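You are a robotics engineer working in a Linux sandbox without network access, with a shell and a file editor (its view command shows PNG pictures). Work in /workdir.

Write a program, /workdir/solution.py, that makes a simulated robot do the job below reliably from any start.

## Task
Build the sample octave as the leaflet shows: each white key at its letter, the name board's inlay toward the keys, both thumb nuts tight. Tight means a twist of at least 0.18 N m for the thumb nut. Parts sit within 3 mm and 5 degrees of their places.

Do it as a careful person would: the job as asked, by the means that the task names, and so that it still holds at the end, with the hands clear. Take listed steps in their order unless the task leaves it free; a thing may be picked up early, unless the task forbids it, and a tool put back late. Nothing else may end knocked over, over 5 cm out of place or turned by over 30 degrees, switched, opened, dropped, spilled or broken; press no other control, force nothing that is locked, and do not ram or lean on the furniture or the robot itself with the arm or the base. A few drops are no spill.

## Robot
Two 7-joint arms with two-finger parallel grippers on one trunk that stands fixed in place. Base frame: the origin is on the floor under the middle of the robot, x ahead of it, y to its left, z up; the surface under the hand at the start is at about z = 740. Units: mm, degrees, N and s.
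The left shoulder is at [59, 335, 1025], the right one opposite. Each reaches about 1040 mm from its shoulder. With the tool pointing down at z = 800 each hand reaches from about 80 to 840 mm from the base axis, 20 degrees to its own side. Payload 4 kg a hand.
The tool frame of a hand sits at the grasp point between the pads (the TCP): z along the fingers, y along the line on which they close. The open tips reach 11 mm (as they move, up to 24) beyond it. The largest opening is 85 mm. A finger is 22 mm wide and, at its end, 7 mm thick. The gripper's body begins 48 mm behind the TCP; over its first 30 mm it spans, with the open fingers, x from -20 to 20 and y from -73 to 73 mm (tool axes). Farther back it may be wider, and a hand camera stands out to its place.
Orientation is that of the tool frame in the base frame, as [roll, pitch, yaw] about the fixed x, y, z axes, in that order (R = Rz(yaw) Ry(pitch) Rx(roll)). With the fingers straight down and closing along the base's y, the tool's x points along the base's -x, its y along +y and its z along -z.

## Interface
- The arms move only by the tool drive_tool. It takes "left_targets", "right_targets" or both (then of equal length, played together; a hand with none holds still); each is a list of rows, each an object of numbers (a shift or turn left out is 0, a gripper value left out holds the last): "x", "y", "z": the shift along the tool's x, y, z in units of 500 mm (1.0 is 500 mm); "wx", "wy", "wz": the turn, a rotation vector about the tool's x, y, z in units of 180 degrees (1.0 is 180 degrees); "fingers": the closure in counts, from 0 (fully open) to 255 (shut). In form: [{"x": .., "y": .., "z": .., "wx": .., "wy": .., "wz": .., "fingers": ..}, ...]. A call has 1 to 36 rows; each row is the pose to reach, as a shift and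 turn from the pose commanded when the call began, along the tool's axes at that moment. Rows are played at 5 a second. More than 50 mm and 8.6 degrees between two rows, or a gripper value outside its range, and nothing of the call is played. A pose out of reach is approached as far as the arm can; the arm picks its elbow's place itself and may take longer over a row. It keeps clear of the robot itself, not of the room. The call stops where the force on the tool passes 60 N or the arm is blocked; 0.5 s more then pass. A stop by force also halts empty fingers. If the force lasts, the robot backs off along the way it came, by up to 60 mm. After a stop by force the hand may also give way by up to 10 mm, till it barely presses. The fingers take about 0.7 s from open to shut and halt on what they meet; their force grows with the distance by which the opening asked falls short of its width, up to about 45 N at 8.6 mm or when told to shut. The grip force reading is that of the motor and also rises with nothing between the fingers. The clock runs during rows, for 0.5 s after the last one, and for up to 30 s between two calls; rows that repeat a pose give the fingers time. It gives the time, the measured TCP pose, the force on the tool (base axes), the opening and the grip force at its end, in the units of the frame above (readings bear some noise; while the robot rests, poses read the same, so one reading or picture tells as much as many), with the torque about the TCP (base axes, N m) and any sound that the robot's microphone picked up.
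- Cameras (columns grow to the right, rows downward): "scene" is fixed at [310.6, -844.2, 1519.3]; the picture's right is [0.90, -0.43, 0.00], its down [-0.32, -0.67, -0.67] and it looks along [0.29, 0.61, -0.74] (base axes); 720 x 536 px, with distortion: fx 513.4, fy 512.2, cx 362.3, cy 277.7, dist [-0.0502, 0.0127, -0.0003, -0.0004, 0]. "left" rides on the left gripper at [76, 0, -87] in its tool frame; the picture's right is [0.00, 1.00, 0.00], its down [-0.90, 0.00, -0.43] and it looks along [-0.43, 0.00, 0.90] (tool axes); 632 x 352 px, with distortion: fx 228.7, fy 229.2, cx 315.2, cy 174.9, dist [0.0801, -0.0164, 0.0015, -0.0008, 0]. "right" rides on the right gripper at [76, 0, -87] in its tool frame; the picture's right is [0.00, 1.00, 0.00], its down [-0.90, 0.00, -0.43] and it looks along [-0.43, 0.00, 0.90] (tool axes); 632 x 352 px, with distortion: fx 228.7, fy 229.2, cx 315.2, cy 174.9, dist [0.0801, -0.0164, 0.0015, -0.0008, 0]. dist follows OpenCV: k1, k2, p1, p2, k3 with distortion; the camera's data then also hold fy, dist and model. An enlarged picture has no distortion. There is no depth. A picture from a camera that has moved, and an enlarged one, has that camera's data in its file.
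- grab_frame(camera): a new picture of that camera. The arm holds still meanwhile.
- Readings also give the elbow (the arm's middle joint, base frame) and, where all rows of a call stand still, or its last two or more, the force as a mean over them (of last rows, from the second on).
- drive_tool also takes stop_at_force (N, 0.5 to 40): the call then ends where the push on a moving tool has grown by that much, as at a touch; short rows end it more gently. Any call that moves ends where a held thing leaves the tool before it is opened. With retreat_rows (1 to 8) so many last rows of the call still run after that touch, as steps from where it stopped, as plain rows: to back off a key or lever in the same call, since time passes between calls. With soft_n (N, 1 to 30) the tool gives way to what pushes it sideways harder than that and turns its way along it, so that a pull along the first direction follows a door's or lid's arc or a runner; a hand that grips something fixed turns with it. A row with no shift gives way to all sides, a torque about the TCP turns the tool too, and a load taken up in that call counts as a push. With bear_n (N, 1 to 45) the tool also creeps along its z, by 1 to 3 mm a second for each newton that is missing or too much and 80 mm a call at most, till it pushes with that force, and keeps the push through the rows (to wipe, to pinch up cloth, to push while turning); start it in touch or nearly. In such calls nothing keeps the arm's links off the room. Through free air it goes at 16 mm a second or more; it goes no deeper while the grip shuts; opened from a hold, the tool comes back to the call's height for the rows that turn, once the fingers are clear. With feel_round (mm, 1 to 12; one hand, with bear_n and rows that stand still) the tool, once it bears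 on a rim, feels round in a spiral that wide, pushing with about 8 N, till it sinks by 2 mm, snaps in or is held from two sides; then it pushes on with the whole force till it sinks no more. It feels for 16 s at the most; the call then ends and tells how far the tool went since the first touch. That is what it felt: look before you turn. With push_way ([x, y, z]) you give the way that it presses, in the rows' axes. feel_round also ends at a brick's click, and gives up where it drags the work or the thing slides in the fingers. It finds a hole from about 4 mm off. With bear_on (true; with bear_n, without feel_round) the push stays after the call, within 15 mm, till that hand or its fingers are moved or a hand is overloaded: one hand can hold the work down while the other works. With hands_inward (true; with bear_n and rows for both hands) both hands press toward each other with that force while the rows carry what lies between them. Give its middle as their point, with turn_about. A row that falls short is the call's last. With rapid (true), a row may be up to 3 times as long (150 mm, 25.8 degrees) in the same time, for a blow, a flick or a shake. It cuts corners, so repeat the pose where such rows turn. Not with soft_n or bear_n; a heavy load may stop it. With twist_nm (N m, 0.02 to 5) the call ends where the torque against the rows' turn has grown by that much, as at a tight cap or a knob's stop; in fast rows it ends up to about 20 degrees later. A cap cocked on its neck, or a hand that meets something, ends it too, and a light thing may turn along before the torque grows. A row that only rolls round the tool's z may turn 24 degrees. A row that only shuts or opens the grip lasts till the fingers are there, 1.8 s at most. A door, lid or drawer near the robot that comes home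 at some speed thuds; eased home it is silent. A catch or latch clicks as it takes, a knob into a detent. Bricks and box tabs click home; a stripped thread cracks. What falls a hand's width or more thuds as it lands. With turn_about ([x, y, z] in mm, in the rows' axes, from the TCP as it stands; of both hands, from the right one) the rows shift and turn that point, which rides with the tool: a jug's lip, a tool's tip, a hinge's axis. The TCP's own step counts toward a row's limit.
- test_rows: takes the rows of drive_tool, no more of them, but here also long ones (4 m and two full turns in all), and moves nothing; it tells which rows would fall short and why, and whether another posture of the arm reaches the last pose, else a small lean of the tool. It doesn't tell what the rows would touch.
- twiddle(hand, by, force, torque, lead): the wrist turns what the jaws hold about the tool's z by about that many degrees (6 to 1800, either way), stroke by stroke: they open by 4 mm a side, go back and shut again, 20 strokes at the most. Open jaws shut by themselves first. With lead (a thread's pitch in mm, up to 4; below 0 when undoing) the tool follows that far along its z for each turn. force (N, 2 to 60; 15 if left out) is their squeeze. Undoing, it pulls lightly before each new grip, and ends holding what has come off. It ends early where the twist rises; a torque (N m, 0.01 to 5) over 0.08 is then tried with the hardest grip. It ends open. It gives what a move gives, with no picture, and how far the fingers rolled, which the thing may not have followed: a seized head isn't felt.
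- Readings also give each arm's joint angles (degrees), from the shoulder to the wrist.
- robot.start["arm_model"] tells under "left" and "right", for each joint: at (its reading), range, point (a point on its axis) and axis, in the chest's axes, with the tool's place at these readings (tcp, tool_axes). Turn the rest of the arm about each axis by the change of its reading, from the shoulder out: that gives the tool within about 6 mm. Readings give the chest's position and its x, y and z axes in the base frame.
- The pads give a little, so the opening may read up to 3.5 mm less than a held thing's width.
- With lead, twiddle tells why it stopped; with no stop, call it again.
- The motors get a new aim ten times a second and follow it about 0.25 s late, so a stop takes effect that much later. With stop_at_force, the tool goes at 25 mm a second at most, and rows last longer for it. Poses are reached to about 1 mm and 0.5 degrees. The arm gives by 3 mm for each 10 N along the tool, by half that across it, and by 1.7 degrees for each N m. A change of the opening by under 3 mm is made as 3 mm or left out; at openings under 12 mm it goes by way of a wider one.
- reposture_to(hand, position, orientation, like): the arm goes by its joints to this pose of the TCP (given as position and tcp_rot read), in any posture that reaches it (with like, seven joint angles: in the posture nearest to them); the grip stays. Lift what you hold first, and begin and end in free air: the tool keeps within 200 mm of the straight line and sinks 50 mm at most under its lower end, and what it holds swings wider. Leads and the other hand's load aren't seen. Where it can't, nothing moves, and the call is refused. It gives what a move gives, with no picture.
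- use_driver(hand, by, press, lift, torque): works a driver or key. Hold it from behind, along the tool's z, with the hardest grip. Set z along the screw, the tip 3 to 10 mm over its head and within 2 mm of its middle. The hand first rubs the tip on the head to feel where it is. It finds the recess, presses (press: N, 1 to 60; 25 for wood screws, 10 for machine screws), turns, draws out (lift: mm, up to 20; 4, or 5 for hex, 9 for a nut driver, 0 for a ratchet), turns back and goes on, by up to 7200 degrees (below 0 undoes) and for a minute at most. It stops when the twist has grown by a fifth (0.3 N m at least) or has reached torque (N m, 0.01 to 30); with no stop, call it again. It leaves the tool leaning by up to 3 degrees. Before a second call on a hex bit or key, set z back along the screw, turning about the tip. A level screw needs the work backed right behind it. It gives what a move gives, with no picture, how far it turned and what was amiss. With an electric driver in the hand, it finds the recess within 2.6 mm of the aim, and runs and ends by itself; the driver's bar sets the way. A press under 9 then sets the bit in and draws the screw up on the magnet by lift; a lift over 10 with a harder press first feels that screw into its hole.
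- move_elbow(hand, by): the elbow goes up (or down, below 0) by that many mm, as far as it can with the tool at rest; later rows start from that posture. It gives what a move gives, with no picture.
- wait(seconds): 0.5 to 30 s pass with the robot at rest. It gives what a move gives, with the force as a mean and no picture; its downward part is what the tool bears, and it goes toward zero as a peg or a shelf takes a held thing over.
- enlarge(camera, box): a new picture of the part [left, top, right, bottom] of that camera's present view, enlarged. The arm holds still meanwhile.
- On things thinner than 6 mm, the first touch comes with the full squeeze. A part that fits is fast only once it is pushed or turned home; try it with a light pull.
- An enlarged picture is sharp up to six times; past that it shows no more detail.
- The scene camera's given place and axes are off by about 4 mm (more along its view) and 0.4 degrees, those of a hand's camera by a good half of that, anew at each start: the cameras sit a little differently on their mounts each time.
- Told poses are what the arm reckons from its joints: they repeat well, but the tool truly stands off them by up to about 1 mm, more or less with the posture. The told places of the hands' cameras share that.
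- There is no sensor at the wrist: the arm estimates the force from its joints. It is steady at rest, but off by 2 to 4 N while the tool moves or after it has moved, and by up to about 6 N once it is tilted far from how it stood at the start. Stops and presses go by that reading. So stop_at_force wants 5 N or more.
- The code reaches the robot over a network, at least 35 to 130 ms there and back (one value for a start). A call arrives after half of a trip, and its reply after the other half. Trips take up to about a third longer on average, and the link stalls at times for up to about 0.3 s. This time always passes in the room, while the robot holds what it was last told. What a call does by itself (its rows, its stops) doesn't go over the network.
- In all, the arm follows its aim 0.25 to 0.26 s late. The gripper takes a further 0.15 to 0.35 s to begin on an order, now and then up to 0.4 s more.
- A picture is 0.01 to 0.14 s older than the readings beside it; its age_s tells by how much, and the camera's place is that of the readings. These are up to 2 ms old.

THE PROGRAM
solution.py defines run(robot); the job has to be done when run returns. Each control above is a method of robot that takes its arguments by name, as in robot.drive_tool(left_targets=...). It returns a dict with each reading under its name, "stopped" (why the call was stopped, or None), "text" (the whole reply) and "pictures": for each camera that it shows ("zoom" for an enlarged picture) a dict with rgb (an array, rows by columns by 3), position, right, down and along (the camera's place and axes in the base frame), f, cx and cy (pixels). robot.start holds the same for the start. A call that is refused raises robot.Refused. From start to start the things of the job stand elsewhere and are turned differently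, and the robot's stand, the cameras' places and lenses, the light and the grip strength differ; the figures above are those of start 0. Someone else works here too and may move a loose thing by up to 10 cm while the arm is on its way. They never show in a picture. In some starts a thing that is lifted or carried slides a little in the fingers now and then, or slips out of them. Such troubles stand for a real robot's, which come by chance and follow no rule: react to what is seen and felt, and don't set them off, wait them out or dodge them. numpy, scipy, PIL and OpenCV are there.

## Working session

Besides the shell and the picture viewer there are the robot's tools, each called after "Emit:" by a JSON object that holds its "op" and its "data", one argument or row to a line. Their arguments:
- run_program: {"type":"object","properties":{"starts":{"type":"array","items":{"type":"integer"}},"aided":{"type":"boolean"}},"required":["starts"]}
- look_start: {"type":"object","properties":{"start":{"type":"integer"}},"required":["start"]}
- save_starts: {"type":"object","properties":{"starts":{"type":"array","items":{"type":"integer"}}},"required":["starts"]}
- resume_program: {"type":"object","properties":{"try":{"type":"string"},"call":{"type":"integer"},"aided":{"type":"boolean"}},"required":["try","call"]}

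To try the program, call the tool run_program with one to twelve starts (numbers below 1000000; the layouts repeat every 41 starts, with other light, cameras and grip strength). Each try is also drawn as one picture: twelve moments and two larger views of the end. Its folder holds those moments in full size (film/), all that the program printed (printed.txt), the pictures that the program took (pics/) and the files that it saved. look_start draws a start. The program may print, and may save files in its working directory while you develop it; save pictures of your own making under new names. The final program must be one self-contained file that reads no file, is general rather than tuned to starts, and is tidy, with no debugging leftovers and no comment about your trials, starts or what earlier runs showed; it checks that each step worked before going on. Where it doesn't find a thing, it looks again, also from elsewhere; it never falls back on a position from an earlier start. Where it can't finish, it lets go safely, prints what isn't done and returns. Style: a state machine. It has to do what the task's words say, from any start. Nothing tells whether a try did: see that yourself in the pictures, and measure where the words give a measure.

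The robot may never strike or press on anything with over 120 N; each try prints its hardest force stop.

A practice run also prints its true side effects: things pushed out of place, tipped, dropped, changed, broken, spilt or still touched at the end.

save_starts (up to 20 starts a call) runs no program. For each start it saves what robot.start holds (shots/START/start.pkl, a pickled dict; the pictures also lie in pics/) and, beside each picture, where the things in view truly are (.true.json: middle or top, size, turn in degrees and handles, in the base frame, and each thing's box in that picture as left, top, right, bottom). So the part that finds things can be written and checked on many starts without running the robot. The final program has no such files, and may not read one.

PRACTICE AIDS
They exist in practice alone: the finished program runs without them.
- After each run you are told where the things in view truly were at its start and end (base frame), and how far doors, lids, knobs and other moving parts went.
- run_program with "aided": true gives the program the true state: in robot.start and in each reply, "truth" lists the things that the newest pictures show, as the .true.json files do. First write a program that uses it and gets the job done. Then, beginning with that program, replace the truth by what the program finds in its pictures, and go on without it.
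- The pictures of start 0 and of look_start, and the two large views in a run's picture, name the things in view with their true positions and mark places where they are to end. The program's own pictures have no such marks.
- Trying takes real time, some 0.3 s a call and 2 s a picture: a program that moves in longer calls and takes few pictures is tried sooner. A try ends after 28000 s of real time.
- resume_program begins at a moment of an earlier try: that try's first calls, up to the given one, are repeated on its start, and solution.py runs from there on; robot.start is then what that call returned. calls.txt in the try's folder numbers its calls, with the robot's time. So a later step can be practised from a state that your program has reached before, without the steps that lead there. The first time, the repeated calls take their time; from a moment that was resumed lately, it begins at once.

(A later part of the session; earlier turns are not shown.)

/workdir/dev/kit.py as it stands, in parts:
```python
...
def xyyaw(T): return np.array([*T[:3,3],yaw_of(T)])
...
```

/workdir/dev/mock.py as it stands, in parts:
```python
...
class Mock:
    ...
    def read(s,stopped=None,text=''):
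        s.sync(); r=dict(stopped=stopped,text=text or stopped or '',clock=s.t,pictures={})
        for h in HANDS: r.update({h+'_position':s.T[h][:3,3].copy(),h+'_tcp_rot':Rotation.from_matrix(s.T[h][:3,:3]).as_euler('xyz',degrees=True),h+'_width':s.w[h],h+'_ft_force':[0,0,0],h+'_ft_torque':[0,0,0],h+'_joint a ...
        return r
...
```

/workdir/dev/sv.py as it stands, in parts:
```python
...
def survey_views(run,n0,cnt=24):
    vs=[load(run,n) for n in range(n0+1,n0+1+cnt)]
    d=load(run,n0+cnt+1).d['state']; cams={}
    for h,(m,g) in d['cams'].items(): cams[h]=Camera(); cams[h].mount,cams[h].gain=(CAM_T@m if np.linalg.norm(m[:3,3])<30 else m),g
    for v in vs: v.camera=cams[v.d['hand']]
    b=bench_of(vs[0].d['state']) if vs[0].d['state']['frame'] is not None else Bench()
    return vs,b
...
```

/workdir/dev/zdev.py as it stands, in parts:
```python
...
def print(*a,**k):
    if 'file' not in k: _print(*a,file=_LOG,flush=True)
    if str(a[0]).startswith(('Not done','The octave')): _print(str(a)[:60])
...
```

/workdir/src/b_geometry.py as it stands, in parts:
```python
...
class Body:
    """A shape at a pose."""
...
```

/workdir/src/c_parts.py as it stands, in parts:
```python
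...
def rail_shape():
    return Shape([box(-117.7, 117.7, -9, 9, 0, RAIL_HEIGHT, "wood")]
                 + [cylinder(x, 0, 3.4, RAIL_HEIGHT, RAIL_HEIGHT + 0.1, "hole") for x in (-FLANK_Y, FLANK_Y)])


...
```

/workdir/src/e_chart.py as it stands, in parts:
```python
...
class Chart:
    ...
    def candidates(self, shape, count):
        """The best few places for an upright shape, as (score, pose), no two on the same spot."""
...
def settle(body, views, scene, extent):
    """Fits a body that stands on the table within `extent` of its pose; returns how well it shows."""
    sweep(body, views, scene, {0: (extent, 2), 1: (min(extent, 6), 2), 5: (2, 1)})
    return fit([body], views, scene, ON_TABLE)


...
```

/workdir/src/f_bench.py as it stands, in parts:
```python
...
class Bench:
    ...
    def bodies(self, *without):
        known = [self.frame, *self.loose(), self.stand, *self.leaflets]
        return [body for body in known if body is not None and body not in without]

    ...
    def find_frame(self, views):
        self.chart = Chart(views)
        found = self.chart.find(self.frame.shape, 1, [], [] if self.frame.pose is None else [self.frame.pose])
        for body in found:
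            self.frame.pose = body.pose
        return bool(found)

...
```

```bash
cd /workdir && cat dev/zdev.py dev/late.py dev/ed.py dev/kit.py dev/brief.sh dev/show.py dev/sv.py; cat dev/mock.py; ls runs; du -sh runs
```

```text
# ---- development hooks
import pickle as _pk, time as _tm
np.set_printoptions(precision=2,suppress=True,linewidth=170)
_LOG=open('log.txt','w'); _J=[None]; _N=[0]; _CALLS=[0]
_print=print
def log(*a): _print(*a,file=_LOG,flush=True)
def _x(T): return np.r_[T[:3,3],turn_of(T)]
_call=Arms.call
def _call2(self,control,**kw):
    before={h:self.tool(h) for h in HANDS}
    r=_call(self,control,**kw); _CALLS[0]+=1
    for h in HANDS:
        if h+'_targets' in kw:
            w=kw[h+'_targets'][-1]; T=before[h]@pose([500*w.get(k,0) for k in 'xyz'],[180*w.get(k,0) for k in('wx','wy','wz')])
            e=(self.tool(h)-T)[:3,3]; a=turn_of(inverse(T)@self.tool(h))
            if not r.get('stopped') and (np.linalg.norm(e)>3 or np.linalg.norm(a)>1.2): log('   off',_CALLS[0],h,len(kw[h+'_targets']),e,a,'F',r[h+'_ft_force'],'J',r[h+'_joint angles'] if np.linalg.norm(e)>3 else '')
    if control!='enlarge' and (r.get('stopped') or control=='twiddle' or 'sound' in r['text'].lower()):
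        log('   call',_CALLS[0],control,' / '.join(l[:330 if control=='twiddle' else 90] for l in r['text'].split('\n') if any(k in l.lower() for k in('sound','rolled','strokes','stopped'))))
    return r
Arms.call=_call2
_look=Arms.look
def _look2(self,hand,window=WHOLE_VIEW):
    v=_look(self,hand,window); _N[0]+=1; v.name=f'v{_N[0]:03d}'
    p={k:x for k,x in self.reading['pictures']['zoom'].items() if k!='rgb'}
    cv2.imwrite(v.name+'.png',self.reading['pictures']['zoom']['rgb'][:,:,::-1])
    j=_J[0]; b=j.bench
    _pk.dump(dict(pic=p,hand=hand,tool=self.tool(hand),opening=self.opening(hand),mount=v.camera.mount,gain=v.camera.gain,state=_dump(j)),open(v.name+'.pkl','wb'))
    return v
Arms.look=_look2
def _dump(j):
    b=j.bench; t=j.transfer
    return dict(frame=b.frame.pose,loose={p.name:p.pose for p in b.to_do},built=[(p.name,s) for p,s in b.built],stand=None if b.stand is None else b.stand.pose,
      leaflets=[(l.shape.high[0],l.pose) for l in b.leaflets],hold=j.hold,likeness=None if j.likeness is None else j.likeness.__dict__,target=j.target,drawn=j.frame_drawn,
      transfer=None if t is None else (t.part.name,tuple(t.grip),t.target,t.seat,t.release),cams={h:(c.mount,c.gain) for h,c in j.arms.cameras.items()})
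_fit=fit
def fit(bodies,views,scene,slack,*a,**k):
    p=bodies[0].pose; q=_fit(bodies,views,scene,slack,*a,**k)
    if len(views)==1: log('   fit',views[0].name,len(bodies[0].shape.solids),'q %.2f'%q,_x(inverse(p)@bodies[0].pose))
    return q
_find=Likeness.find
def _find2(self,view):
    h,q=_find(self,view); D=inverse(pose(self.pinch))@self.hold@inverse(h)@pose(self.pinch)
    log('   like',view.name,len(self.points),'q %.2f'%q,'slid',_x(D)[[0,2,4]]); return h,q
Likeness.find=_find2
_feel=Arms.feel
def _feel2(self,hand,target,force):
    a=self.tool(hand); r=_feel(self,hand,target,force)
    log('   feel from',(a-target)[:3,3],turn_of(inverse(target)@a),'to',(self.tool(hand)-target)[:3,3],turn_of(inverse(target)@self.tool(hand)),'F',np.array(self.reading[hand+'_ft_force']),'w',self.opening(hand))
    return r
Arms.feel=_feel2
def _wrap(name):
    f=getattr(Job,name)
    def g(self):
        _J[0]=self; t0=_tm.process_time()
        log(f"{name} call {_CALLS[0]} t={self.arms.reading['clock']:.0f} pic {_N[0]}")
        if name in('choose','aim','approach','carry','recover','check','screw','lower'): _pk.dump(_dump(self),open(f'st{_CALLS[0]:04d}_{name}.pkl','wb'))
        try: r=f(self)
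        except Trouble as e: log('  TROUBLE',e); raise
        t=self.transfer
        if name=='choose' and r is State.APPROACH:
            log('==',t.part.name,t.grip.hand,'at',_x(t.part.pose)[[0,1,5]],'grip',t.grip.tool[:3,3],'z',t.grip.tool[:3,2],'flip',t.grip.tool[0,0]<0,'cost %.1f'%t.grip.cost,'to',_x(t.target)[[0,1,5]],'seat' if t.seat is not None else 'table',t.release,'cpu %.1f'%(_tm.process_time()-t0))
        if name=='survey':
            log('  mounts',[_x(c.mount) for c in self.arms.cameras.values()],'rss',__import__('resource').getrusage(0).ru_maxrss//1000,'cpu %.1f'%(_tm.process_time()-t0))
            log('  '+' '.join(f"{p.name}:{'-' if p.pose is None else _x(p.pose)[[0,1,5]].round().astype(int)}" for p in [self.bench.frame]+self.bench.to_do))
            if self.bench.room is not None: cv2.imwrite('room.png',self.bench.room*255)
        if name in('grip',): log('   hold',None if self.hold is None else _x(t.grip.tool@inverse(self.hold)),'w',self.arms.opening(t.grip.hand),'J',self.arms.reading[t.grip.hand+'_joint angles'])
        return r
    setattr(Job,name,g)
for _s in State:
    if _s is not State.DONE: _wrap(_s.name.lower())
def print(*a,**k):
    if 'file' not in k: _print(*a,file=_LOG,flush=True)
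    if str(a[0]).startswith(('Not done','The octave')): _print(str(a)[:60])
def _restore(j,d,room):
    b=j.bench; b.frame.pose=d['frame']; parts={p.name:p for p in b.to_do}
    for n,T in d['loose'].items(): parts[n].pose=T
    for n,s in d['built']: parts[n].pose=d['frame']@s; b.build_on(parts[n],s)
    b.stand=None if d['stand'] is None else Body(stand_shape(),d['stand'])
    b.leaflets=[Body(Shape([box(-h[0],h[0],-h[1],h[1],0,h[2],'unknown')]),T) for h,T in d['leaflets']]
    b.chart=Chart([]); b.room=room
    j.hold,j.target,j.frame_drawn=d['hold'],d['target'],d['drawn']; j.surveys=1
    if d.get('likeness'): j.likeness=Likeness.__new__(Likeness); j.likeness.__dict__.update(d['likeness'])
    if d['transfer']:
        n,g,t,s,r=d['transfer']; j.transfer=Transfer(parts.get(n,b.frame),Grip(*g),t,s,r)
    for h,(m,g) in d['cams'].items(): j.arms.cameras[h].mount,j.arms.cameras[h].gain=m,g
if 'RESUME' in globals():
    def run(robot):
        import os
        j=Job(robot); path=RESUME; d=_pk.load(open(path,'rb'))
        _restore(j,d,cv2.imread(os.path.dirname(path)+'/room.png',0)//255); cv2.imwrite('room.png',j.bench.room*255)
        _CALLS[0]=int(os.path.basename(path)[2:6]); _N[0]=500
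        j.arms.call('wait',seconds=0.5)
        j.run(State[os.path.basename(path)[7:-4].upper()])

_kit=kit
def kit():
    parts=_kit()
    return parts[12:]+parts[:12]
_choose=Job.choose
def _choose2(self):
    if self.bench.to_do[0].kind is NATURAL: return State.FINISH
    return _choose(self)
Job.choose=_choose2
def sub(p,old,new):
    s=open(p).read(); assert s.count(old)==1,(p,old,s.count(old)); open(p,'w').write(s.replace(old,new))
def between(p,a,b,new):
    s=open(p).read(); i=s.index(a); j=s.index(b,i) if b else len(s); open(p,'w').write(s[:i]+new+s[j:])
G,P,V,C,B,A,L,J=('/workdir/src/'+n+'.py' for n in('b_geometry','c_parts','d_vision','e_chart','f_bench','g_arms','h_plan','i_job')); Z='/workdir/dev/zdev.py'
"""offline helpers: loads the sources into this namespace"""
import sys,glob,pickle,json,time,os
for _f in sorted(glob.glob('/workdir/src/[a-z]_*.py')): exec(compile(open(_f).read(),_f,'exec'))
np.set_printoptions(precision=2,suppress=True,linewidth=170)
CAM_T=np.eye(4); CAM_T[:3,:3]=Rotation.from_matrix(np.array([[0,1,0],[-.902,0,-.431],[-.431,0,.902]]).T).as_matrix(); CAM_T[:3,3]=(76,0,-87)
def oldview(path,cams,opening=85):
    p=pickle.load(open(path,'rb'))
    if 'dist' in p:
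        K=np.array([[p['f'],0,p['cx']],[0,p['fy'],p['cy']],[0,0,1]]); K2=K.copy(); K2[1,1]=p['f']
        p['rgb']=cv2.undistort(p['rgb'],K,np.array(p['dist']),None,K2)
    v=View(p,cams[p['hand']],None); v.hand=Body(hand_shape(opening),v.told@inverse(CAM_T)); v.name=os.path.basename(path)[:-4]; v.rgb=p['rgb']
    return v
def draw(v,bodies,scene,sc=2,radius=2):
    im=cv2.resize(v.rgb[:,:,::-1],None,fx=sc,fy=sc,interpolation=cv2.INTER_CUBIC)
    for o in outlines(bodies,[v],scene):
        off,sure=o.match(radius)
        for u,a,s in zip(o.locate()[1],off,sure):
            c=(255,0,255) if s>.5 and abs(a)<1.3 else (255,255,0)
            cv2.circle(im,tuple(np.round(((u+.5)*sc-.5)*16).astype(int)),18,c,-1,cv2.LINE_AA,4)
    cv2.putText(im,v.name,(4,16),0,.6,(0,255,255),1)
    return im
def sheet(ims,cols,out='/tmp/m.png'):
    h=max(i.shape[0] for i in ims); w=max(i.shape[1] for i in ims); rows=-(-len(ims)//cols)
    M=np.zeros((rows*h,cols*w,3),np.uint8)
    for k,i in enumerate(ims): M[k//cols*h:k//cols*h+i.shape[0],k%cols*w:k%cols*w+i.shape[1]]=i
    cv2.imwrite(out,M)
def truth(s):
    out={}
    for f in glob.glob(f'/workdir/shots/{s}/pics/*.true.json'):
        d=json.load(open(f)); d=d if isinstance(d,list) else d.get('things',d)
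        for t in d: out[json.dumps({k:v for k,v in t.items() if 'box' not in k})]=t
    return list(out.values())
def xyyaw(T): return np.array([*T[:3,3],yaw_of(T)])
import inspect
def defaults(fn):
    d={k:p.default for k,p in inspect.signature(fn).parameters.items() if p.default is not inspect._empty}
    if fn.__name__ in('natural_shape','sharp_shape'):
        d={**{k:p.default for k,p in inspect.signature(key_stick).parameters.items() if p.default is not inspect._empty},**d}
    return d
def dimfit(items,views,scene,free,par,radii=(3,2,2,1.5),cams=(),jit=(.5,.5,.5,.05,.05,.05),slack=(3,3,.01,.001,.001,1),prior=2.):
    """items: (body, builder(par)->Shape); free: names in par. every view gets its own small pose error"""
    par=dict(par); x0=np.array([par[k] for k in free],float); nb,nv,nf=len(items),len(views),len(free)
    sig=np.concatenate([getattr(b,'slack',slack) for b,_ in items]+[jit]*nv+[(3,3,3,.3,.3,.3)]*len(cams)+[[prior]*nf]); st=1/sig**2; ch=np.zeros(len(st))
    for radius in radii:
        rows,offs,tr=[],[],[]
        for i,(b,mk) in enumerate(items):
            b.shape=mk(par); D=[]
            for k in free:
                for e in(1e-3,-1e-3):
                    s=mk({**par,k:par[k]+e}).stations
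                    if s.shape==b.shape.stations.shape: break
                D.append((s[:,0]-b.shape.stations[:,0])/e)
            for j,v in enumerate(views):
                o=Outline(b,v,scene)
                if len(o.index)<4: continue
                J=np.zeros((len(o.index),len(st))); S=o.slopes(b.pose); J[:,6*i:6*i+6]=S
                C=-o.slopes(v.pose); J[:,6*(nb+j):6*(nb+j)+6]=C
                if v.camera in cams: q=6*(nb+nv+cams.index(v.camera)); J[:,q:q+6]=C
                for q,d in enumerate(D): J[:,len(st)-nf+q]=(S[:,:3]*d[o.index]).sum(1)
                a,s=o.match(radius); rows.append(J);offs.append(a);tr.append(s)
        rows,offs,tr=np.vstack(rows),np.concatenate(offs),np.concatenate(tr); step=0*ch
        for sc in(radius,radius/2,radius/3,radius/3):
            w=tr/(1+((offs-rows@step)/sc)**2); H=rows.T@(w[:,None]*rows)+np.diag(st)
            step=np.linalg.solve(H,rows.T@(w*offs)-st*ch)
        ch+=step; m=step[:len(st)-nf].reshape(-1,2,3)
        for i,(b,_) in enumerate(items): b.pose=b.pose@pose(*m[i])
        for j,v in enumerate(views): v.told=v.told@pose(*m[nb+j])
        for j,c in enumerate(cams): c.mount=c.mount@pose(*m[nb+nv+j])
        for q,k in enumerate(free): par[k]+=step[len(st)-nf+q]
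    for b,mk in items: b.shape=mk(par)
    sd=np.sqrt(np.diag(np.linalg.inv(H)))[len(st)-nf:]*.5
    print('n',len(offs),'good',np.mean(tr*(abs(offs-rows@step)<1.3)).round(2),'med',np.median(abs(offs-rows@step)[tr>.5]).round(2))
    print('  '.join(f'{k}={par[k]:.2f}({s:.2f})' for k,s in zip(free,sd)))
    return par
def load(run,n):
    """a view of a dev run with the bench as it was known then"""
    run=glob.glob(f'/workdir/runs/{run}*')[0] if not run.startswith('/') else run
    d=pickle.load(open(f'{run}/v{n:03d}.pkl','rb')); p=d['pic']; p['rgb']=cv2.imread(f'{run}/v{n:03d}.png')[:,:,::-1].copy()
    c=Camera(); c.mount,c.gain=d['mount'],d['gain']
    if np.linalg.norm(c.mount[:3,3])<30: c.mount=inverse(d['tool'])@pose(p['position'],Rotation.from_matrix(np.transpose([p['right'],p['down'],p['along']])).as_rotvec(degrees=True))@c.mount
    v=View(p,c,Body(hand_shape(round(d['opening'])),d['tool'])); v.rgb=p['rgb']; v.name=f'{os.path.basename(run)}/{n}'; v.d=d
    return v
def bench_of(d):
    b=Bench(); b.frame.pose=d['frame']; b.parts=parts={p.name:p for p in b.to_do}
    for n,T in d['loose'].items(): parts[n].pose=T
    for n,s in d['built']: parts[n].pose=d['frame']@s; b.build_on(parts[n],s)
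    b.stand=None if d['stand'] is None else Body(stand_shape(),d['stand'])
    b.leaflets=[Body(Shape([box(-h[0],h[0],-h[1],h[1],0,h[2],'unknown')]),T) for h,T in d['leaflets']]
    return b
def show(run,n,sc=1.5):
    v=load(run,n); st=v.d['state']; b=bench_of(st)
    if st['hold'] is not None: b.parts[st['transfer'][0]].pose=v.tool@inverse(st['hold'])
    return draw(v,b.bodies(),b.bodies(),sc)
#!/bin/sh
awk '/^==/{printf "%s\n", substr($0,1,220)} /TROUBLE/{print "   " prev; print} /shown/{print} {prev=$0}' $1/log.txt | sed 's/  */ /g; s/\[ /[/g; s/ \]/]/g; s/\([0-9][0-9]\)\.[0-9]*/\1/g; s/\(\.[0-9]\)[0-9]/\1/g; s/ z \[0. 0. -1.\]//; s/ cpu.*//; s/ flip False//' | cut -c1-${2:-130}
import sys
exec(open('/workdir/dev/kit.py').read())
cols=int(sys.argv[1]); sc=float(sys.argv[2]); ims=[]
for a in sys.argv[3:]:
    r,ns=a.split(':')
    for n in ns.split(','):
        if n.endswith('r'):
            v=load(r,int(n[:-1])); im=cv2.resize(v.rgb[:,:,::-1],None,fx=sc,fy=sc,interpolation=cv2.INTER_CUBIC); cv2.putText(im,v.name,(4,16),0,.6,(0,255,255),1); ims.append(im)
        else: ims.append(show(r,int(n),sc))
sheet(ims,cols)
"""offline survey replays: sv.py run:firstpic ..."""
exec(open('/workdir/dev/kit.py').read())
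def survey_views(run,n0,cnt=24):
    vs=[load(run,n) for n in range(n0+1,n0+1+cnt)]
    d=load(run,n0+cnt+1).d['state']; cams={}
    for h,(m,g) in d['cams'].items(): cams[h]=Camera(); cams[h].mount,cams[h].gain=(CAM_T@m if np.linalg.norm(m[:3,3])<30 else m),g
    for v in vs: v.camera=cams[v.d['hand']]
    b=bench_of(vs[0].d['state']) if vs[0].d['state']['frame'] is not None else Bench()
    return vs,b
def blocks_report(vs,b):
    ch=b.chart
    for sc,place in ch.candidates(block_shape(1),4):
        tr=[Body(block_shape(1),place@upright(0,0,0,y)) for y in (0,180)]
        sh=[settle(t,vs,b.bodies(),12) for t in tr]
        print('  cand %.2f'%sc,[(xyyaw(t.pose)[[0,1,3]].round().tolist(),round(s,2)) for t,s in zip(tr,sh)])
if __name__=='__main__':
  for a in sys.argv[1:]:
    run,n=a.split(':'); vs,b=survey_views(run,int(n)); b.find_frame(vs)
    orig=Bench.find_blocks
    def fb(self,parts,e): orig(self,parts,e); print([round(groove_side(p,vs),2) for p in parts if p.pose is not None])
    Bench.find_blocks=fb; b.find_parts(); Bench.find_blocks=orig
    print(a,' '.join(f"{p.name}:{'-' if p.pose is None else xyyaw(p.pose)[[0,1,3]].round().astype(int)}" for p in b.to_do if p.pose is None or p.kind in(BLOCK,SLIP)))
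"""offline stand-in for the robot: python3 dev/mock.py state.pkl [event ...]; runs /workdir/solution.py in /tmp/mock
events: drop:N[:roll[:dx:dy]] (N-th lift loses the part), move:N:dx:dy (N-th descent), slide:N:dx:pitch, skip:K (first K parts are built), stop:K"""
import sys,os,shutil,pickle
state=pickle.load(open(sys.argv[1],'rb')); EV=[a.split(':') for a in sys.argv[2:]]
D=os.environ.get('D','/tmp/mock'); shutil.rmtree(D,ignore_errors=True); os.makedirs(D); os.chdir(D)
exec(compile(open('/workdir/solution.py').read(),'solution.py','exec'))
CAM_T=np.eye(4); CAM_T[:3,:3]=Rotation.from_matrix(np.array([[0,1,0],[-.902,0,-.431],[-.431,0,.902]]).T).as_matrix(); CAM_T[:3,3]=(76,0,-87)
def ev(kind,n): return next(([float(x) for x in e[2:]] for e in EV if e[0]==kind and int(e[1])==n),None)
def lowest(b): return min(moved(b.pose,np.vstack([s.lower,s.upper]))[:,2].min() for s in b.shape.solids)
class Mock:
    class Refused(Exception): pass
    def __init__(s):
        s.frame=Part('frame',FRAME,frame_shape(),[]); s.frame.pose=state['frame']; s.parts=kit(); s.on={}
        for p in s.parts: p.pose=state['loose'].get(p.name)
        for n,T in state['built']: s.on[next(p for p in s.parts if p.name==n)]=T
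        s.other=[Body(stand_shape(),state['stand'])]; s.T={h:rest_pose(h) for h in HANDS}; s.w={h:85. for h in HANDS}; s.held={}; s.t=0; s.lifts=0; s.desc=0; s.age=0
        s.start=s.read()
    def sync(s):
        for h,(p,H) in s.held.items(): p.pose=s.T[h]@H
        for p,T in s.on.items(): p.pose=s.frame.pose@T
    def read(s,stopped=None,text=''):
        s.sync(); r=dict(stopped=stopped,text=text or stopped or '',clock=s.t,pictures={})
        for h in HANDS: r.update({h+'_position':s.T[h][:3,3].copy(),h+'_tcp_rot':Rotation.from_matrix(s.T[h][:3,:3]).as_euler('xyz',degrees=True),h+'_width':s.w[h],h+'_ft_force':[0,0,0],h+'_ft_torque':[0,0,0],h+'_joint angles':[0]*7})
        return r
    def reposture_to(s,hand,position,orientation,like=None):
        s.T[hand]=pose(position,Rotation.from_euler('xyz',orientation,degrees=True).as_rotvec(degrees=True)); return s.read()
    def wait(s,seconds): return s.read()
    def fall(s,p):
        for T in [T for q in s.parts if q.kind is p.kind for T in q.seats]:
            d=inverse(s.frame.pose@T)@p.pose
            if np.linalg.norm(d[:2,3])<3.5 and abs(d[2,3])<25 and (p.kind is NUT or np.linalg.norm(turn_of(d))<4): s.on[p]=T; return
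        a=p.pose[:3,:3]; k=abs(a[2]).argmax(); up=a[:,k]*np.sign(a[2,k]); ax=np.cross(up,(0,0,1))
        p.pose=pose(p.pose[:3,3])@pose(turn=unit(ax)*np.degrees(np.arcsin(np.linalg.norm(ax))))@pose(-p.pose[:3,3])@p.pose
        others=np.vstack([b.boxes() for b in [s.frame,*s.parts] if b is not p])
        while lowest(p)>TABLE+.25 and clearance(p.boxes(),others)>.3: p.pose=raised(p.pose,-.25)
        if lowest(p)<TABLE: p.pose=raised(p.pose,TABLE-lowest(p))
    def fingers(s,h,c):
        w=float(np.interp(c,(0,60,120,160,190,220,255),(85,65.2,45.2,31.5,21.2,11.2,0)))
        if h in s.held:
            if w>s.w[h]:
                p=s.held.pop(h)[0]
                if p is not s.frame and not any(q is p for q,_ in s.held.values()): s.fall(p)
                s.w[h]=w
            return
        if w<s.w[h]:
            for p in [*s.parts,s.frame]:
                spans=[]
                for x in(-7,0,7):
                  for back in (2,6):
                    o=[moved(inverse(p.pose)@s.T[h],(x,k*s.w[h]/2,fingertip(s.w[h])-back)) for k in(1,-1)]
                    spans.append([p.shape.cast(a,unit(b-a)[None])[0][0] for a,b in(o,o[::-1])])
                a,b=np.min(spans,0)
                if a+b<s.w[h] and s.w[h]-a-b>w:
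                    p.pose=pose(s.T[h][:3,1]*(a-b)/2)@p.pose; s.on.pop(p,None)
                    s.held[h]=(p,inverse(s.T[h])@p.pose); s.w[h]=s.w[h]-a-b; s.lifts+=p is not s.frame; s.age=0; return
        s.w[h]=w
    def drive_tool(s,left_targets=None,right_targets=None,**kw):
        for h,rows in(('left',left_targets),('right',right_targets)):
            if not rows: continue
            assert len(rows)<=36; T0=s.T[h]; last=np.eye(4)
            if 'stop_at_force' in kw and h not in s.held:
                s.desc+=1; e=ev('move',s.desc)
                if e:
                    p=min(s.parts,key=lambda p:clearance(p.boxes(),hand_boxes(raised(T0,-60),1),200)); p.pose=pose((*e,0))@p.pose
            for k,r in enumerate(rows):
                M=pose([500*r.get(a,0) for a in 'xyz'],[180*r.get(a,0) for a in('wx','wy','wz')]); d=inverse(last)@M; last=M
                if np.linalg.norm(d[:3,3])>50 or np.linalg.norm(turn_of(d))>8.6: raise Exception('row too long')
                s.T[h]=T0@M; s.t+=.2; s.sync()
                if 'fingers' in r: s.fingers(h,r['fingers'])
                if not reaches(h,s.T[h]) and k==len(rows)-1: log('   MOCK out of reach',h,s.T[h][:3,3])
                mine=[p for p,_ in s.held.values()]
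                for b in [s.frame,*s.parts,*s.other]:
                    if b not in mine and clearance(hand_boxes(s.T[h],s.w[h]),b.boxes())<-2:
                        if 'stop_at_force' in kw: return s.read('the force on the tool changed by as much as was asked')
                        log('   MOCK hand hits',getattr(b,'name','stand'),h,k)
                if h in s.held and s.held[h][0] is not s.frame:
                    s.age+=1; p,H=s.held[h]; e=ev('drop',s.lifts)
                    if e is not None and s.age==12:
                        e+=[0,0,0]; del s.held[h]; s.w[h]=0; p.pose=pose((e[1],e[2],0))@p.pose@pose(turn=(e[0],0,0)); s.fall(p); return s.read('the held thing left the tool')
                    e=ev('slide',s.lifts)
                    if e and s.age==12: s.held[h]=(p,pose((e[0],0,15),(0,e[1],0))@pose((0,0,-15))@H)
        return s.read()
    def twiddle(s,hand,by,**kw):
        p=s.held.pop(hand)[0]; s.fall(p); s.w[hand]+=8
        return s.read(text='the fingers rolled 1970 degrees\nstopped: the twist at the wrist rose to the torque asked for')
    def enlarge(s,camera,box):
        s.sync(); k=632/(box[2]-box[0]); C=s.T[camera]@CAM_T@pose((1,-1,2),(.1,.1,0)); told=s.T[camera]@CAM_T; H=int((box[3]-box[1])*k)
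        pic=dict(rgb=np.zeros((H,632,3),np.uint8),position=C[:3,3],right=C[:3,0],down=C[:3,1],along=C[:3,2],f=228.7*k,cx=(315.2-box[0])*k,cy=(174.9-box[1])*k)
        v=View(pic,Camera(),Body(hand_shape(round(s.w[camera])),s.T[camera]))
        px=np.stack(np.meshgrid(np.arange(632.),np.arange(float(H))),-1).reshape(-1,2); rays=v.rays(px); bodies=[s.frame,*s.parts,*s.other]
        dist=(TABLE-C[2,3])/np.minimum(rays[:,2],-1e-6); col=np.tile(np.array(COLOURS['table'],float),(len(px),1)); hit=C[:3,3]+rays*dist[:,None]; col[(hit[:,0]<200)|(hit[:,0]>1000)]=(60,60,66)
        table=np.array([c if n!='unknown' else (50,50,45) for n,c in COLOURS.items()],float)
        for b in [*bodies,v.hand]:
            for sol in range(len(b.shape.solids)):
                P=moved(b.pose,np.vstack(b.shape.solids[sol][:2]))
                if (moved(inverse(C),P)[:,2]<5).all(): continue
                u=v.project(P); lo=np.maximum(u.min(0).astype(int)-1,0); hi=np.minimum(u.max(0).astype(int)+2,(632,H))
                if (hi<=lo).any(): continue
                idx=(np.arange(lo[1],hi[1])[:,None]*632+np.arange(lo[0],hi[0])).ravel(); N=b.shape.normals[sol]; n=int((abs(N).sum(1)>0).sum()); N=N[:n]
                sl=rays[idx]@(b.pose[:3,:3]@N.T)+1e-12; cr=(b.shape.offsets[sol][:n]-N@moved(inverse(b.pose),C[:3,3]))/sl; en=np.where(sl<0,cr,-np.inf); f=en.argmax(1); e=en.max(1)
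                ok=(e>0)&(e<np.where(sl>0,cr,np.inf).min(1))&(e<dist[idx]); dist[idx[ok]]=e[ok]
                col[idx[ok]]=table[b.shape.paints[sol]]*(.4+.6*np.clip(N[f[ok]]@b.pose[2,:3],0,1))[:,None]
        pic.update(rgb=np.uint8(cv2.GaussianBlur(col.reshape(H,632,3),(0,0),.7)),position=told[:3,3],right=told[:3,0],down=told[:3,1],along=told[:3,2])
        if any(e[0]=='stop' and len(s.on)>=int(e[1]) for e in EV): _print('stopped with',[p.name for p in s.on]); os._exit(0)
        return dict(stopped=None,text='',pictures={'zoom':pic})
m=Mock()
if state['built']:
    _init=Bench.__init__
    def _i(b):
        _init(b)
        for n,T in state['built']: b.build_on(next(p for p in b.to_do if p.name==n),T)
    Bench.__init__=_i
run(m); _print('on frame:',len(m.on),[p.name for p,T in m.on.items() if not any(T is t for t in p.seats)])
002_start1
003_start0
004_start0
005_start0
006_start0
007_start0
008_start0
009_start0
009_start11
009_start13
009_start16
009_start3
009_start5
009_start8
009_start9
010_start0
011_start0
012_start0
012_start16
012_start3
012_start5
013_start0
014_start0
014_start16
014_start3
014_start5
015_start3
016_start0
016_start16
016_start3
016_start5
017_start0
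017_start16
017_start3
017_start5
018_start0
018_start16
018_start3
018_start5
019_start41
019_start44
019_start46
019_start57
020_start46
020_start50
020_start52
020_start54
2.5G	runs
```

```bash
cd /workdir && for r in runs/016* runs/017* runs/018* runs/019* runs/020*; do echo -n "$(basename $r): "; awk '/^==/{n=$2" "$3; sub(/ (left|right)$/,"",n); cur=n} /^carry/{printf "%s", " ["cur"]"} /held thing|left the tool|left the fingers/{printf "*SLIP*"} /like/{ if ($0 ~ /slid/) {s=$0; sub(/.*slid/,"",s); gsub(/[\[\]]/," ",s); split(s,a," "); if (a[2]<-2 && last!=cur) {printf "~"; last=cur}}} END{print ""}' $r/log.txt | sed 's/key //g; s/thumb//g'; done; grep -h -B1 -A1 "left the tool\|held thing" runs/019*/log.txt runs/020*/log.txt | cut -c1-200 | head -30
```

```text
016_start0:  [C]*SLIP**SLIP* [C]*SLIP*
016_start16: 
016_start3:  [C]
016_start5:  [C] [D]
017_start0: 
017_start16: 
017_start3: 
017_start5: 
018_start0:  [C]*SLIP**SLIP* [C]*SLIP* [C] [D] [D] [D] [D]
018_start16:  [C] [D]
018_start3:  [C] [D] [E] [sharp 1] [sharp 1]*SLIP**SLIP* [sharp 1]*SLIP* [sharp 1] [sharp 2] [sharp 2] [sharp 2] [sharp 2] [sharp 2] [sharp 2] [sharp 2] [sharp 2] [sharp 2] [sharp 2] [sharp 2]
018_start5:  [C] [D]
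019_start41: 
019_start44:  [C] [D] [treble key]
019_start46:  [C] [D] [treble key]
019_start57:  [C] [D] [treble key] [E]*SLIP**SLIP* [E]*SLIP* [E]*SLIP**SLIP* [E]*SLIP* [E] [sharp 1] [sharp 2] [F] [G] [A] [B]*SLIP**SLIP* [B]*SLIP* [B] [bass key] [sharp 3] [sharp 4] [sharp 5]~ [stop rail]
020_start46:  [stop rail] [left ] [left ] [right ] [right ] [bass key] [treble key]~ [slip]~ [name board]
020_start50: 
020_start52:  [stop rail] [left ]*SLIP**SLIP* [left ]*SLIP* [left ] [left ] [right ] [bass key]~ [treble key] [slip] [name board]~
020_start54:  [stop rail]*SLIP**SLIP* [stop rail]*SLIP* [stop rail]*SLIP**SLIP* [stop rail]*SLIP* [stop rail] [left ] [left ] [right ] [right ] [bass key]
carry call 381 t=600 pic 216
   call 382 drive_tool stopped in row 4 (right hand): the held thing left the tool; the commanded pose is now the
  TROUBLE stopped in row 4 (right hand): the held thing left the tool; the commanded pose is now the measured one
carry: stopped in row 4 (right hand): the held thing left the tool; the commanded pose is now the measured one
recover call 382 t=602 pic 216
--
carry call 439 t=686 pic 250
   call 441 drive_tool stopped in row 5 (right hand): the held thing left the tool; the commanded pose is now the
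  TROUBLE stopped in row 5 (right hand): the held thing left the tool; the commanded pose is now the measured one
carry: stopped in row 5 (right hand): the held thing left the tool; the commanded pose is now the measured one
recover call 441 t=689 pic 250
--
carry call 591 t=970 pic 309
   call 593 drive_tool stopped in row 4 (right hand): the held thing left the tool; the commanded pose is now the
  TROUBLE stopped in row 4 (right hand): the held thing left the tool; the commanded pose is now the measured one
carry: stopped in row 4 (right hand): the held thing left the tool; the commanded pose is now the measured one
recover call 593 t=973 pic 309
--
carry call 84 t=142 pic 43
   call 86 drive_tool stopped in row 1 (right hand): the held thing left the tool; the commanded pose is now the
  TROUBLE stopped in row 1 (right hand): the held thing left the tool; the commanded pose is now the measured one
carry: stopped in row 1 (right hand): the held thing left the tool; the commanded pose is now the measured one
recover call 86 t=144 pic 43
--
carry call 169 t=240 pic 103
   call 170 drive_tool stopped in row 4 (right hand): the held thing left the tool; the commanded pose is now the
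  TROUBLE stopped in row 4 (right hand): the held thing left the tool; the commanded pose is now the measured one
carry: stopped in row 4 (right hand): the held thing left the tool; the commanded pose is now the measured one
recover call 170 t=242 pic 103
--
```

```bash
cd /workdir && grep -n -B14 -A12 "TROUBLE stopped in row" runs/018_start3/log.txt | cut -c1-220 | head -60; ls runs/020_start54 | grep -v "^v\|^st"; cat runs/020_start54/calls.txt | sed -n 78,92p | cut -c1-250
```

```text
204-   fit v181 6 q 0.45 [ 1.01 -0.14  1.01 -0.01 -0.45  0.15]
205-   fit v181 82 q 0.92 [-0.1   0.02  0.73  0.12  0.03 -0.01]
206-   fit v182 6 q 0.49 [ 0.83  0.23  0.56 -0.    0.16  0.15]
207-   fit v182 6 q 0.52 [ 1.03 -0.06  0.29 -0.    0.19  0.09]
208-   fit v182 82 q 0.94 [ 0.09 -0.07  0.81  0.12  0.09 -0.  ]
209-   slid [-20.23   0.78 -26.06   0.03  31.21   0.83]
210-lower call 352 t=626 pic 182
211-   call 353 drive_tool stopped in row 5 (left hand): the force on the tool changed by as much as was asked; the c
212-   feel from [-0.23  0.05 40.8 ] [ 0.03 -0.02  0.01] to [-0.13 -0.05 28.  ] [-0.07  0.28  0.01] F [-0.5  0.1  1. ] w 10.7
213-  TROUBLE the sharp 1 doesn't go home
214-lower: the sharp 1 doesn't go home
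215-recover call 354 t=628 pic 182
216-carry call 354 t=628 pic 182
217-   call 356 drive_tool stopped in row 5 (left hand): the held thing left the tool; the commanded pose is now the 
218:  TROUBLE stopped in row 5 (left hand): the held thing left the tool; the commanded pose is now the measured one
219-carry: stopped in row 5 (left hand): the held thing left the tool; the commanded pose is now the measured one
220-recover call 356 t=632 pic 182
221-survey call 359 t=640 pic 182
222-  mounts [array([-1.06,  0.46, -3.21, -0.28, -0.03,  0.29]), array([ 0.87,  1.39, -0.67,  0.2 ,  0.07, -0.03])] cpu 35.0
223-  frame:[ 319 -117    1] sharp 1:[ 726 -470    1] sharp 2:[ 688 -331   -1] key F:[ 691 -417    0] key G:[ 687   51 -178] key A:[710 231   0] key B:[ 694 -376   -1] sharp 3:[729  95   1] sharp 4:[733 274   2] sharp 5:
224-choose call 395 t=672 pic 206
225-== sharp 1 right at [ 726.02 -470.42    0.6 ] grip [-62.     0.    50.06] z [ 0.  0. -1.] flip False cost 0.0 to [515.95 -53.87   0.59] seat 3 cpu 0.1
226-approach call 395 t=672 pic 206
227-   fit v207 6 q 0.71 [-0.41 -0.41  0.    0.   -0.   -0.04]
228-grip call 398 t=709 pic 207
229-   feel from [ 0.98 -0.16 62.84] [-0.1   0.1  -0.14] to [-0.42  0.04  0.34] [-0.1   0.1  -0.14] F [-0.6 -1.7  1.5] w 26.1
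230-   fit v208 6 q 0.83 [-0.13 -0.25  0.   -0.    0.    0.01]
calls.txt
film
film.png
log.txt
pics
printed.txt
room.png
solution.py
78 96.0 s enlarge
79 97.6 s drive_tool
80 97.7 s enlarge
81 97.7 s enlarge
82 99.5 s drive_tool
83 99.6 s enlarge
84 99.6 s enlarge
85 101.6 s drive_tool
86 101.6 s enlarge
87 101.7 s enlarge
88 103.6 s drive_tool
89 103.7 s enlarge
90 103.7 s enlarge
91 105.3 s drive_tool
92 105.4 s enlarge
```

```bash
cd /workdir && dev/brief.sh runs/020_start50 200 | head -20; grep -A2 "^survey" runs/020_start50/log.txt | grep "frame:" | cut -c1-120; dev/brief.sh runs/020_start54 200 | tail -12; python3 - <<'E'
import cv2,numpy as np
a=cv2.imread('/workdir/runs/020_start50/film/'+sorted(__import__('os').listdir('/workdir/runs/020_start50/film'))[0]); b=cv2.imread('/workdir/runs/020_start54/film/'+sorted(__import__('os').listdir('/workdir/runs/020_start54/film'))[0])
print(a.shape, sorted(__import__('os').listdir('/workdir/runs/020_start54/film')))
cv2.imwrite('/tmp/m.png',np.hstack([a,b]))
E
```

```text
== frame right at [479 -178 2.0] grip [188 0. 40] cost 0.0 to [229 -178 2.0] table 0
== stop rail right at [627 -722 11] grip [25 0. 26] cost 0.0 to [500 -168 92] seat 0
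 fit v102 3 q 0.3 [0.5 -0.0 0. -0. -0. 0.0]
 TROUBLE the stop rail is not where it was
== stop rail right at [627 -722 11] grip [25 0. 26] cost 0.0 to [499 -168 92] seat 0
 fit v199 3 q 0.2 [0.6 0.2 0. 0. 0. -1.0]
 TROUBLE the stop rail is not where it was
== stop rail right at [627 -722 11] grip [25 0. 26] cost 0.0 to [499 -168 92] seat 0
 fit v296 3 q 0.3 [0.3 0.0 0. -0. 0. 0.0]
 TROUBLE the stop rail is not where it was
== stop rail right at [627 -722 11] grip [25 0. 26] cost 0.0 to [499 -168 92] seat 0
 fit v361 3 q 0.3 [0.2 -0.2 0. 0. 0. -0.0]
 TROUBLE the stop rail is not where it was
== stop rail right at [627 -722 11] grip [25 0. 26] cost 0.0 to [499 -168 92] seat 0
 fit v394 3 q 0.2 [0.3 -0.1 0. -0. 0. 0.0]
 TROUBLE the stop rail is not where it was
 off 632 right 8 [-1.7 0.7 -18] [-0.2 -0. -0.] F [-0.7, -1.0, -1.4] J [-33, 72, 11, 2.4, -11, 104, 44]
 TROUBLE the right arm fell short
  frame:[ 479 -178    2] stop rail:- left thumb nut:[ 718 -650   -6] right thumb nut:[ 941 -563   -2] bass key block:[56
  frame:[ 479 -179    2] stop rail:- left thumb nut:[ 718 -650   -6] right thumb nut:[ 942 -563   -3] bass key block:[56
  frame:[ 480 -178    2] stop rail:[ 627 -723   11] left thumb nut:[ 718 -650   -6] right thumb nut:[ 942 -563   -2] bas
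  frame:[ 227 -178    2] stop rail:- left thumb nut:[ 718 -650    0] right thumb nut:[ 942 -563   -3] bass key block:[56
  frame:[ 228 -178    2] stop rail:- left thumb nut:[ 718 -650   -6] right thumb nut:[ 942 -563   -2] bass key block:[56
  frame:[ 227 -178    2] stop rail:[ 627 -723   11] left thumb nut:[ 718 -650   -5] right thumb nut:[ 942 -563   -2] bas
  frame:[ 227 -178    2] stop rail:- left thumb nut:[ 718 -650   -4] right thumb nut:[ 942 -563   -2] bass key block:[56
  frame:[ 227 -178    2] stop rail:- left thumb nut:[ 718 -650   -2] right thumb nut:[ 941 -563   -2] bass key block:[56
  frame:[ 227 -178    2] stop rail:[ 627 -723   11] left thumb nut:[ 718 -650   -2] right thumb nut:[ 942 -563   -5] bas
  frame:[ 227 -178    2] stop rail:- left thumb nut:[ 718 -650   -4] right thumb nut:[ 942 -563   -3] bass key block:[56
  frame:[ 227 -178    2] stop rail:[ 627 -722   11] left thumb nut:[ 718 -649   -6] right thumb nut:[ 941 -563   -1] bas
  frame:[ 227 -178    2] stop rail:[ 627 -723   11] left thumb nut:[ 718 -649   -6] right thumb nut:[ 942 -563   -3] bas
 choose call 465 t=972 pic 255
 TROUBLE there is no way to take the treble key block
 choose call 513 t=1033 pic 287
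 TROUBLE there is no way to take the treble key block
 choose call 561 t=1097 pic 319
 TROUBLE there is no way to take the treble key block
 choose call 609 t=1160 pic 351
 TROUBLE there is no way to take the treble key block
 choose call 657 t=1225 pic 383
 TROUBLE there is no way to take the treble key block
 choose call 705 t=1289 pic 415
 TROUBLE there is no way to take the treble key block
(400, 640, 3) ['00_0s.png', '01_26s.png', '02_48s.png', '03_111s.png', '04_166s.png', '05_238s.png', '06_312s.png', '07_413s.png', '08_631s.png', '09_941s.png', '10_1193s.png', '11_1396s.png']
```

View /tmp/m.png

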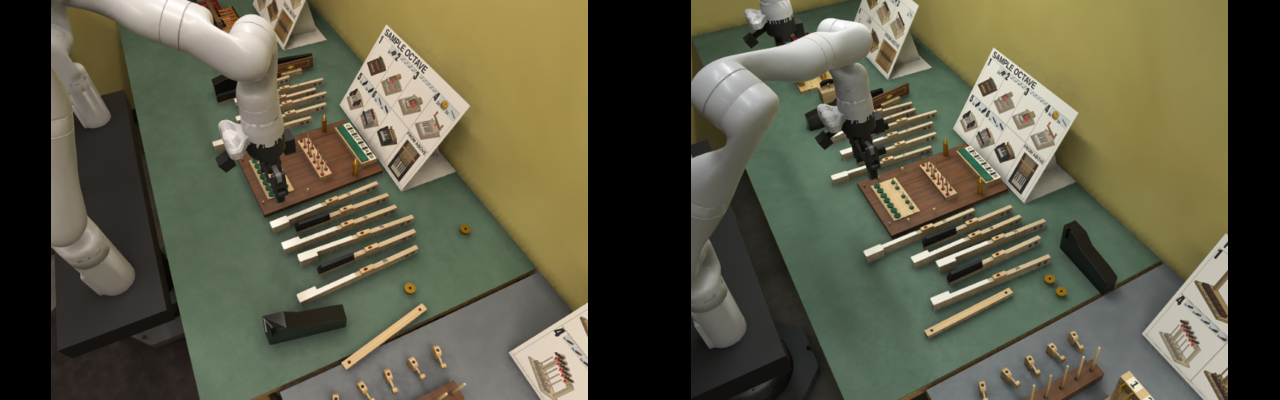

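```bash
cd /workdir && cat > /tmp/t.py <<'E'
exec(open('/workdir/dev/sv.py').read().split("if __name__")[0])
import re
log=open('/workdir/runs/020_start50/log.txt').read()
ns=[int(m) for m in re.findall(r'^survey call \d+ t=\d+ pic (\d+)',log,re.M)]
print(ns)
for n in ns[:3]:
    vs,b=survey_views('020_start50',n,32); b.find_frame(vs); ch=b.chart
    sh=rail_shape()
    for sc,place in ch.candidates(sh,16):
        if place[1,3]>-650: continue
        out=[]
        for ext in (12,30,40):
            t=Body(sh,place); q=settle(t,vs,b.bodies(),ext); out.append((xyyaw(t.pose)[[0,1,3]].round(1).tolist(),round(q,2)))
        print(n,'cand %.2f'%sc,xyyaw(place),out)
E
python3 /tmp/t.py
```

```text
[2, 34, 66, 102, 134, 166, 199, 231, 263, 296, 328, 361]
2 cand 0.62 [ 638.   -722.    740.     10.68] [([627.1, -722.8, 11.2], 0.31), ([609.7, -726.3, 11.2], 1.0), ([609.7, -726.3, 11.2], 1.0)]
34 cand 0.58 [ 642.   -722.    740.     10.68] [([627.0, -723.0, 11.2], 0.31), ([609.5, -726.5, 11.2], 1.0), ([609.5, -726.5, 11.2], 1.0)]
66 cand 0.63 [ 640.   -720.    740.     10.68] [([627.4, -722.8, 11.2], 0.34), ([609.8, -726.3, 11.2], 1.0), ([609.8, -726.3, 11.2], 1.0)]
```

```bash
cd /workdir && grep -h "twiddle" runs/020_start52/log.txt runs/020_start54/log.txt | cut -c1-420; grep -h -A6 "^lower" runs/020_start52/log.txt | grep -B2 twiddle | grep feel | cut -c1-200; grep -n "shown" runs/019_start57/log.txt runs/020*/log.txt | cut -d: -f3- ; grep -B3 -A3 "off 632" runs/020_start50/log.txt | cut -c1-160
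```

```text
   call 162 twiddle fingers rolled: 880.0 / strokes: 6
   call 163 twiddle fingers rolled: 730.0 / strokes: 5
   call 164 twiddle fingers rolled: 373.0 / strokes: 5 / stopped: the twist at the wrist rose to the torque asked for
   call 179 twiddle fingers rolled: 890.0 / strokes: 6
   call 180 twiddle fingers rolled: 900.0 / strokes: 6
   call 181 twiddle fingers rolled: 193.0 / strokes: 4 / stopped: the twist at the wrist rose to the torque asked for
   call 319 twiddle fingers rolled: 870.0 / strokes: 6
   call 320 twiddle fingers rolled: 720.0 / strokes: 5
   call 321 twiddle fingers rolled: 438.0 / strokes: 5 / stopped: the twist at the wrist rose to the torque asked for
   call 348 twiddle fingers rolled: 910.0 / strokes: 6
   call 349 twiddle fingers rolled: 720.0 / strokes: 5
   call 350 twiddle fingers rolled: 335.0 / strokes: 4 / stopped: the twist at the wrist rose to the torque asked for
   feel from [-0.34 -0.34 12.11] [ 0.21  0.22 -0.33] to [0.46 0.46 4.21] [-0.29 -0.18  0.17] F [-2.2 -1.9  2.6] w 24.9
   feel from [ 0.06 -0.18 11.56] [-0.07  0.07  0.15] to [0.16 0.02 4.26] [-0.07  0.07  0.15] F [-1.8 -1.1  1.3] w 24.9
key C: shown 0.85 error 1.2 [0.1 0.1 0.7]
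key D: shown 0.82 error 1.8 [0.3 0.  1.2]
key E: shown 0.84 error 1.1 [ 0.2 -0.   0.5]
sharp 1: shown 0.69 error 2.3 [-0.2  0.1  0.4]
sharp 2: shown 0.72 error 1.9 [-0.  -0.  -0.1]
key F: shown 0.76 error 0.4 [-0.2  0.   0.1]
key G: shown 0.83 error 0.9 [-0.4  0.   0.2]
key A: shown 0.81 error 1.2 [-0.2 -0.   0.2]
key B: shown 0.83 error 1.2 [ 0.4 -0.1  0.5]
sharp 3: shown 0.74 error 2.9 [-0.2  0.   0.8]
sharp 4: shown 0.75 error 1.9 [-0.2 -0.   0.7]
sharp 5: shown 0.84 error 2.0 [0.2 0.  0.5]
stop rail: shown 0.85 error 4.0 [ 0.1  0.1 -3.3]
stop rail: shown 0.55 error 1.1 [-0.1 -0.1 -0.9]
left thumb nut: shown 0.87 error 2.2 [-0.3 -0.  -2.1]
right thumb nut: shown 0.84 error 1.9 [ 0.2 -0.  -1.4]
bass key block: shown 1.00 error 0.9 [ 0.8 -0.   0.4]
treble key block: shown 0.92 error 1.2 [ 0.8 -0.  -0.3]
key slip: shown 0.99 error 1.5 [-0.2  0.   0.9]
name board: shown 0.70 error 3.6 [-1.  -0.   2.1]
stop rail: shown 1.00 error 2.3 [-0.5 -0.1 -2.2]
left thumb nut: shown 0.85 error 2.1 [-0.3 -0.1 -1.9]
right thumb nut: shown 0.86 error 2.0 [-0.8 -0.  -1.4]
bass key block: shown 0.82 error 1.3 [ 0.5 -0.1 -0.4]
treble key block: shown 0.91 error 0.8 [ 0.6  0.  -0.4]
key slip: shown 0.98 error 1.2 [-0.2  0.1  0.5]
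name board: shown 0.68 error 0.6 [-0.4 -0.  -0.3]
stop rail: shown 0.73 error 2.4 [ 0.  -0.1 -1.9]
left thumb nut: shown 0.90 error 2.2 [ 0. -0. -2.]
right thumb nut: shown 0.84 error 2.4 [-0.9 -0.  -1.8]
bass key block: shown 0.99 error 0.3 [ 0.2 -0.2  0. ]
  TROUBLE the stop rail is not where it was
approach: the stop rail is not where it was
recover call 630 t=934 pic 394
   off 632 right 8 [ -1.7   0.7 -18.9] [-0.2 -0.  -0. ] F [-0.7, -1.0, -1.4] J [-33.0, 72.6, 11.7, 2.4, -11.6, 104.8, 44.8]
  TROUBLE the right arm fell short
recover: the right arm fell short
finish call 632 t=937 pic 394
```

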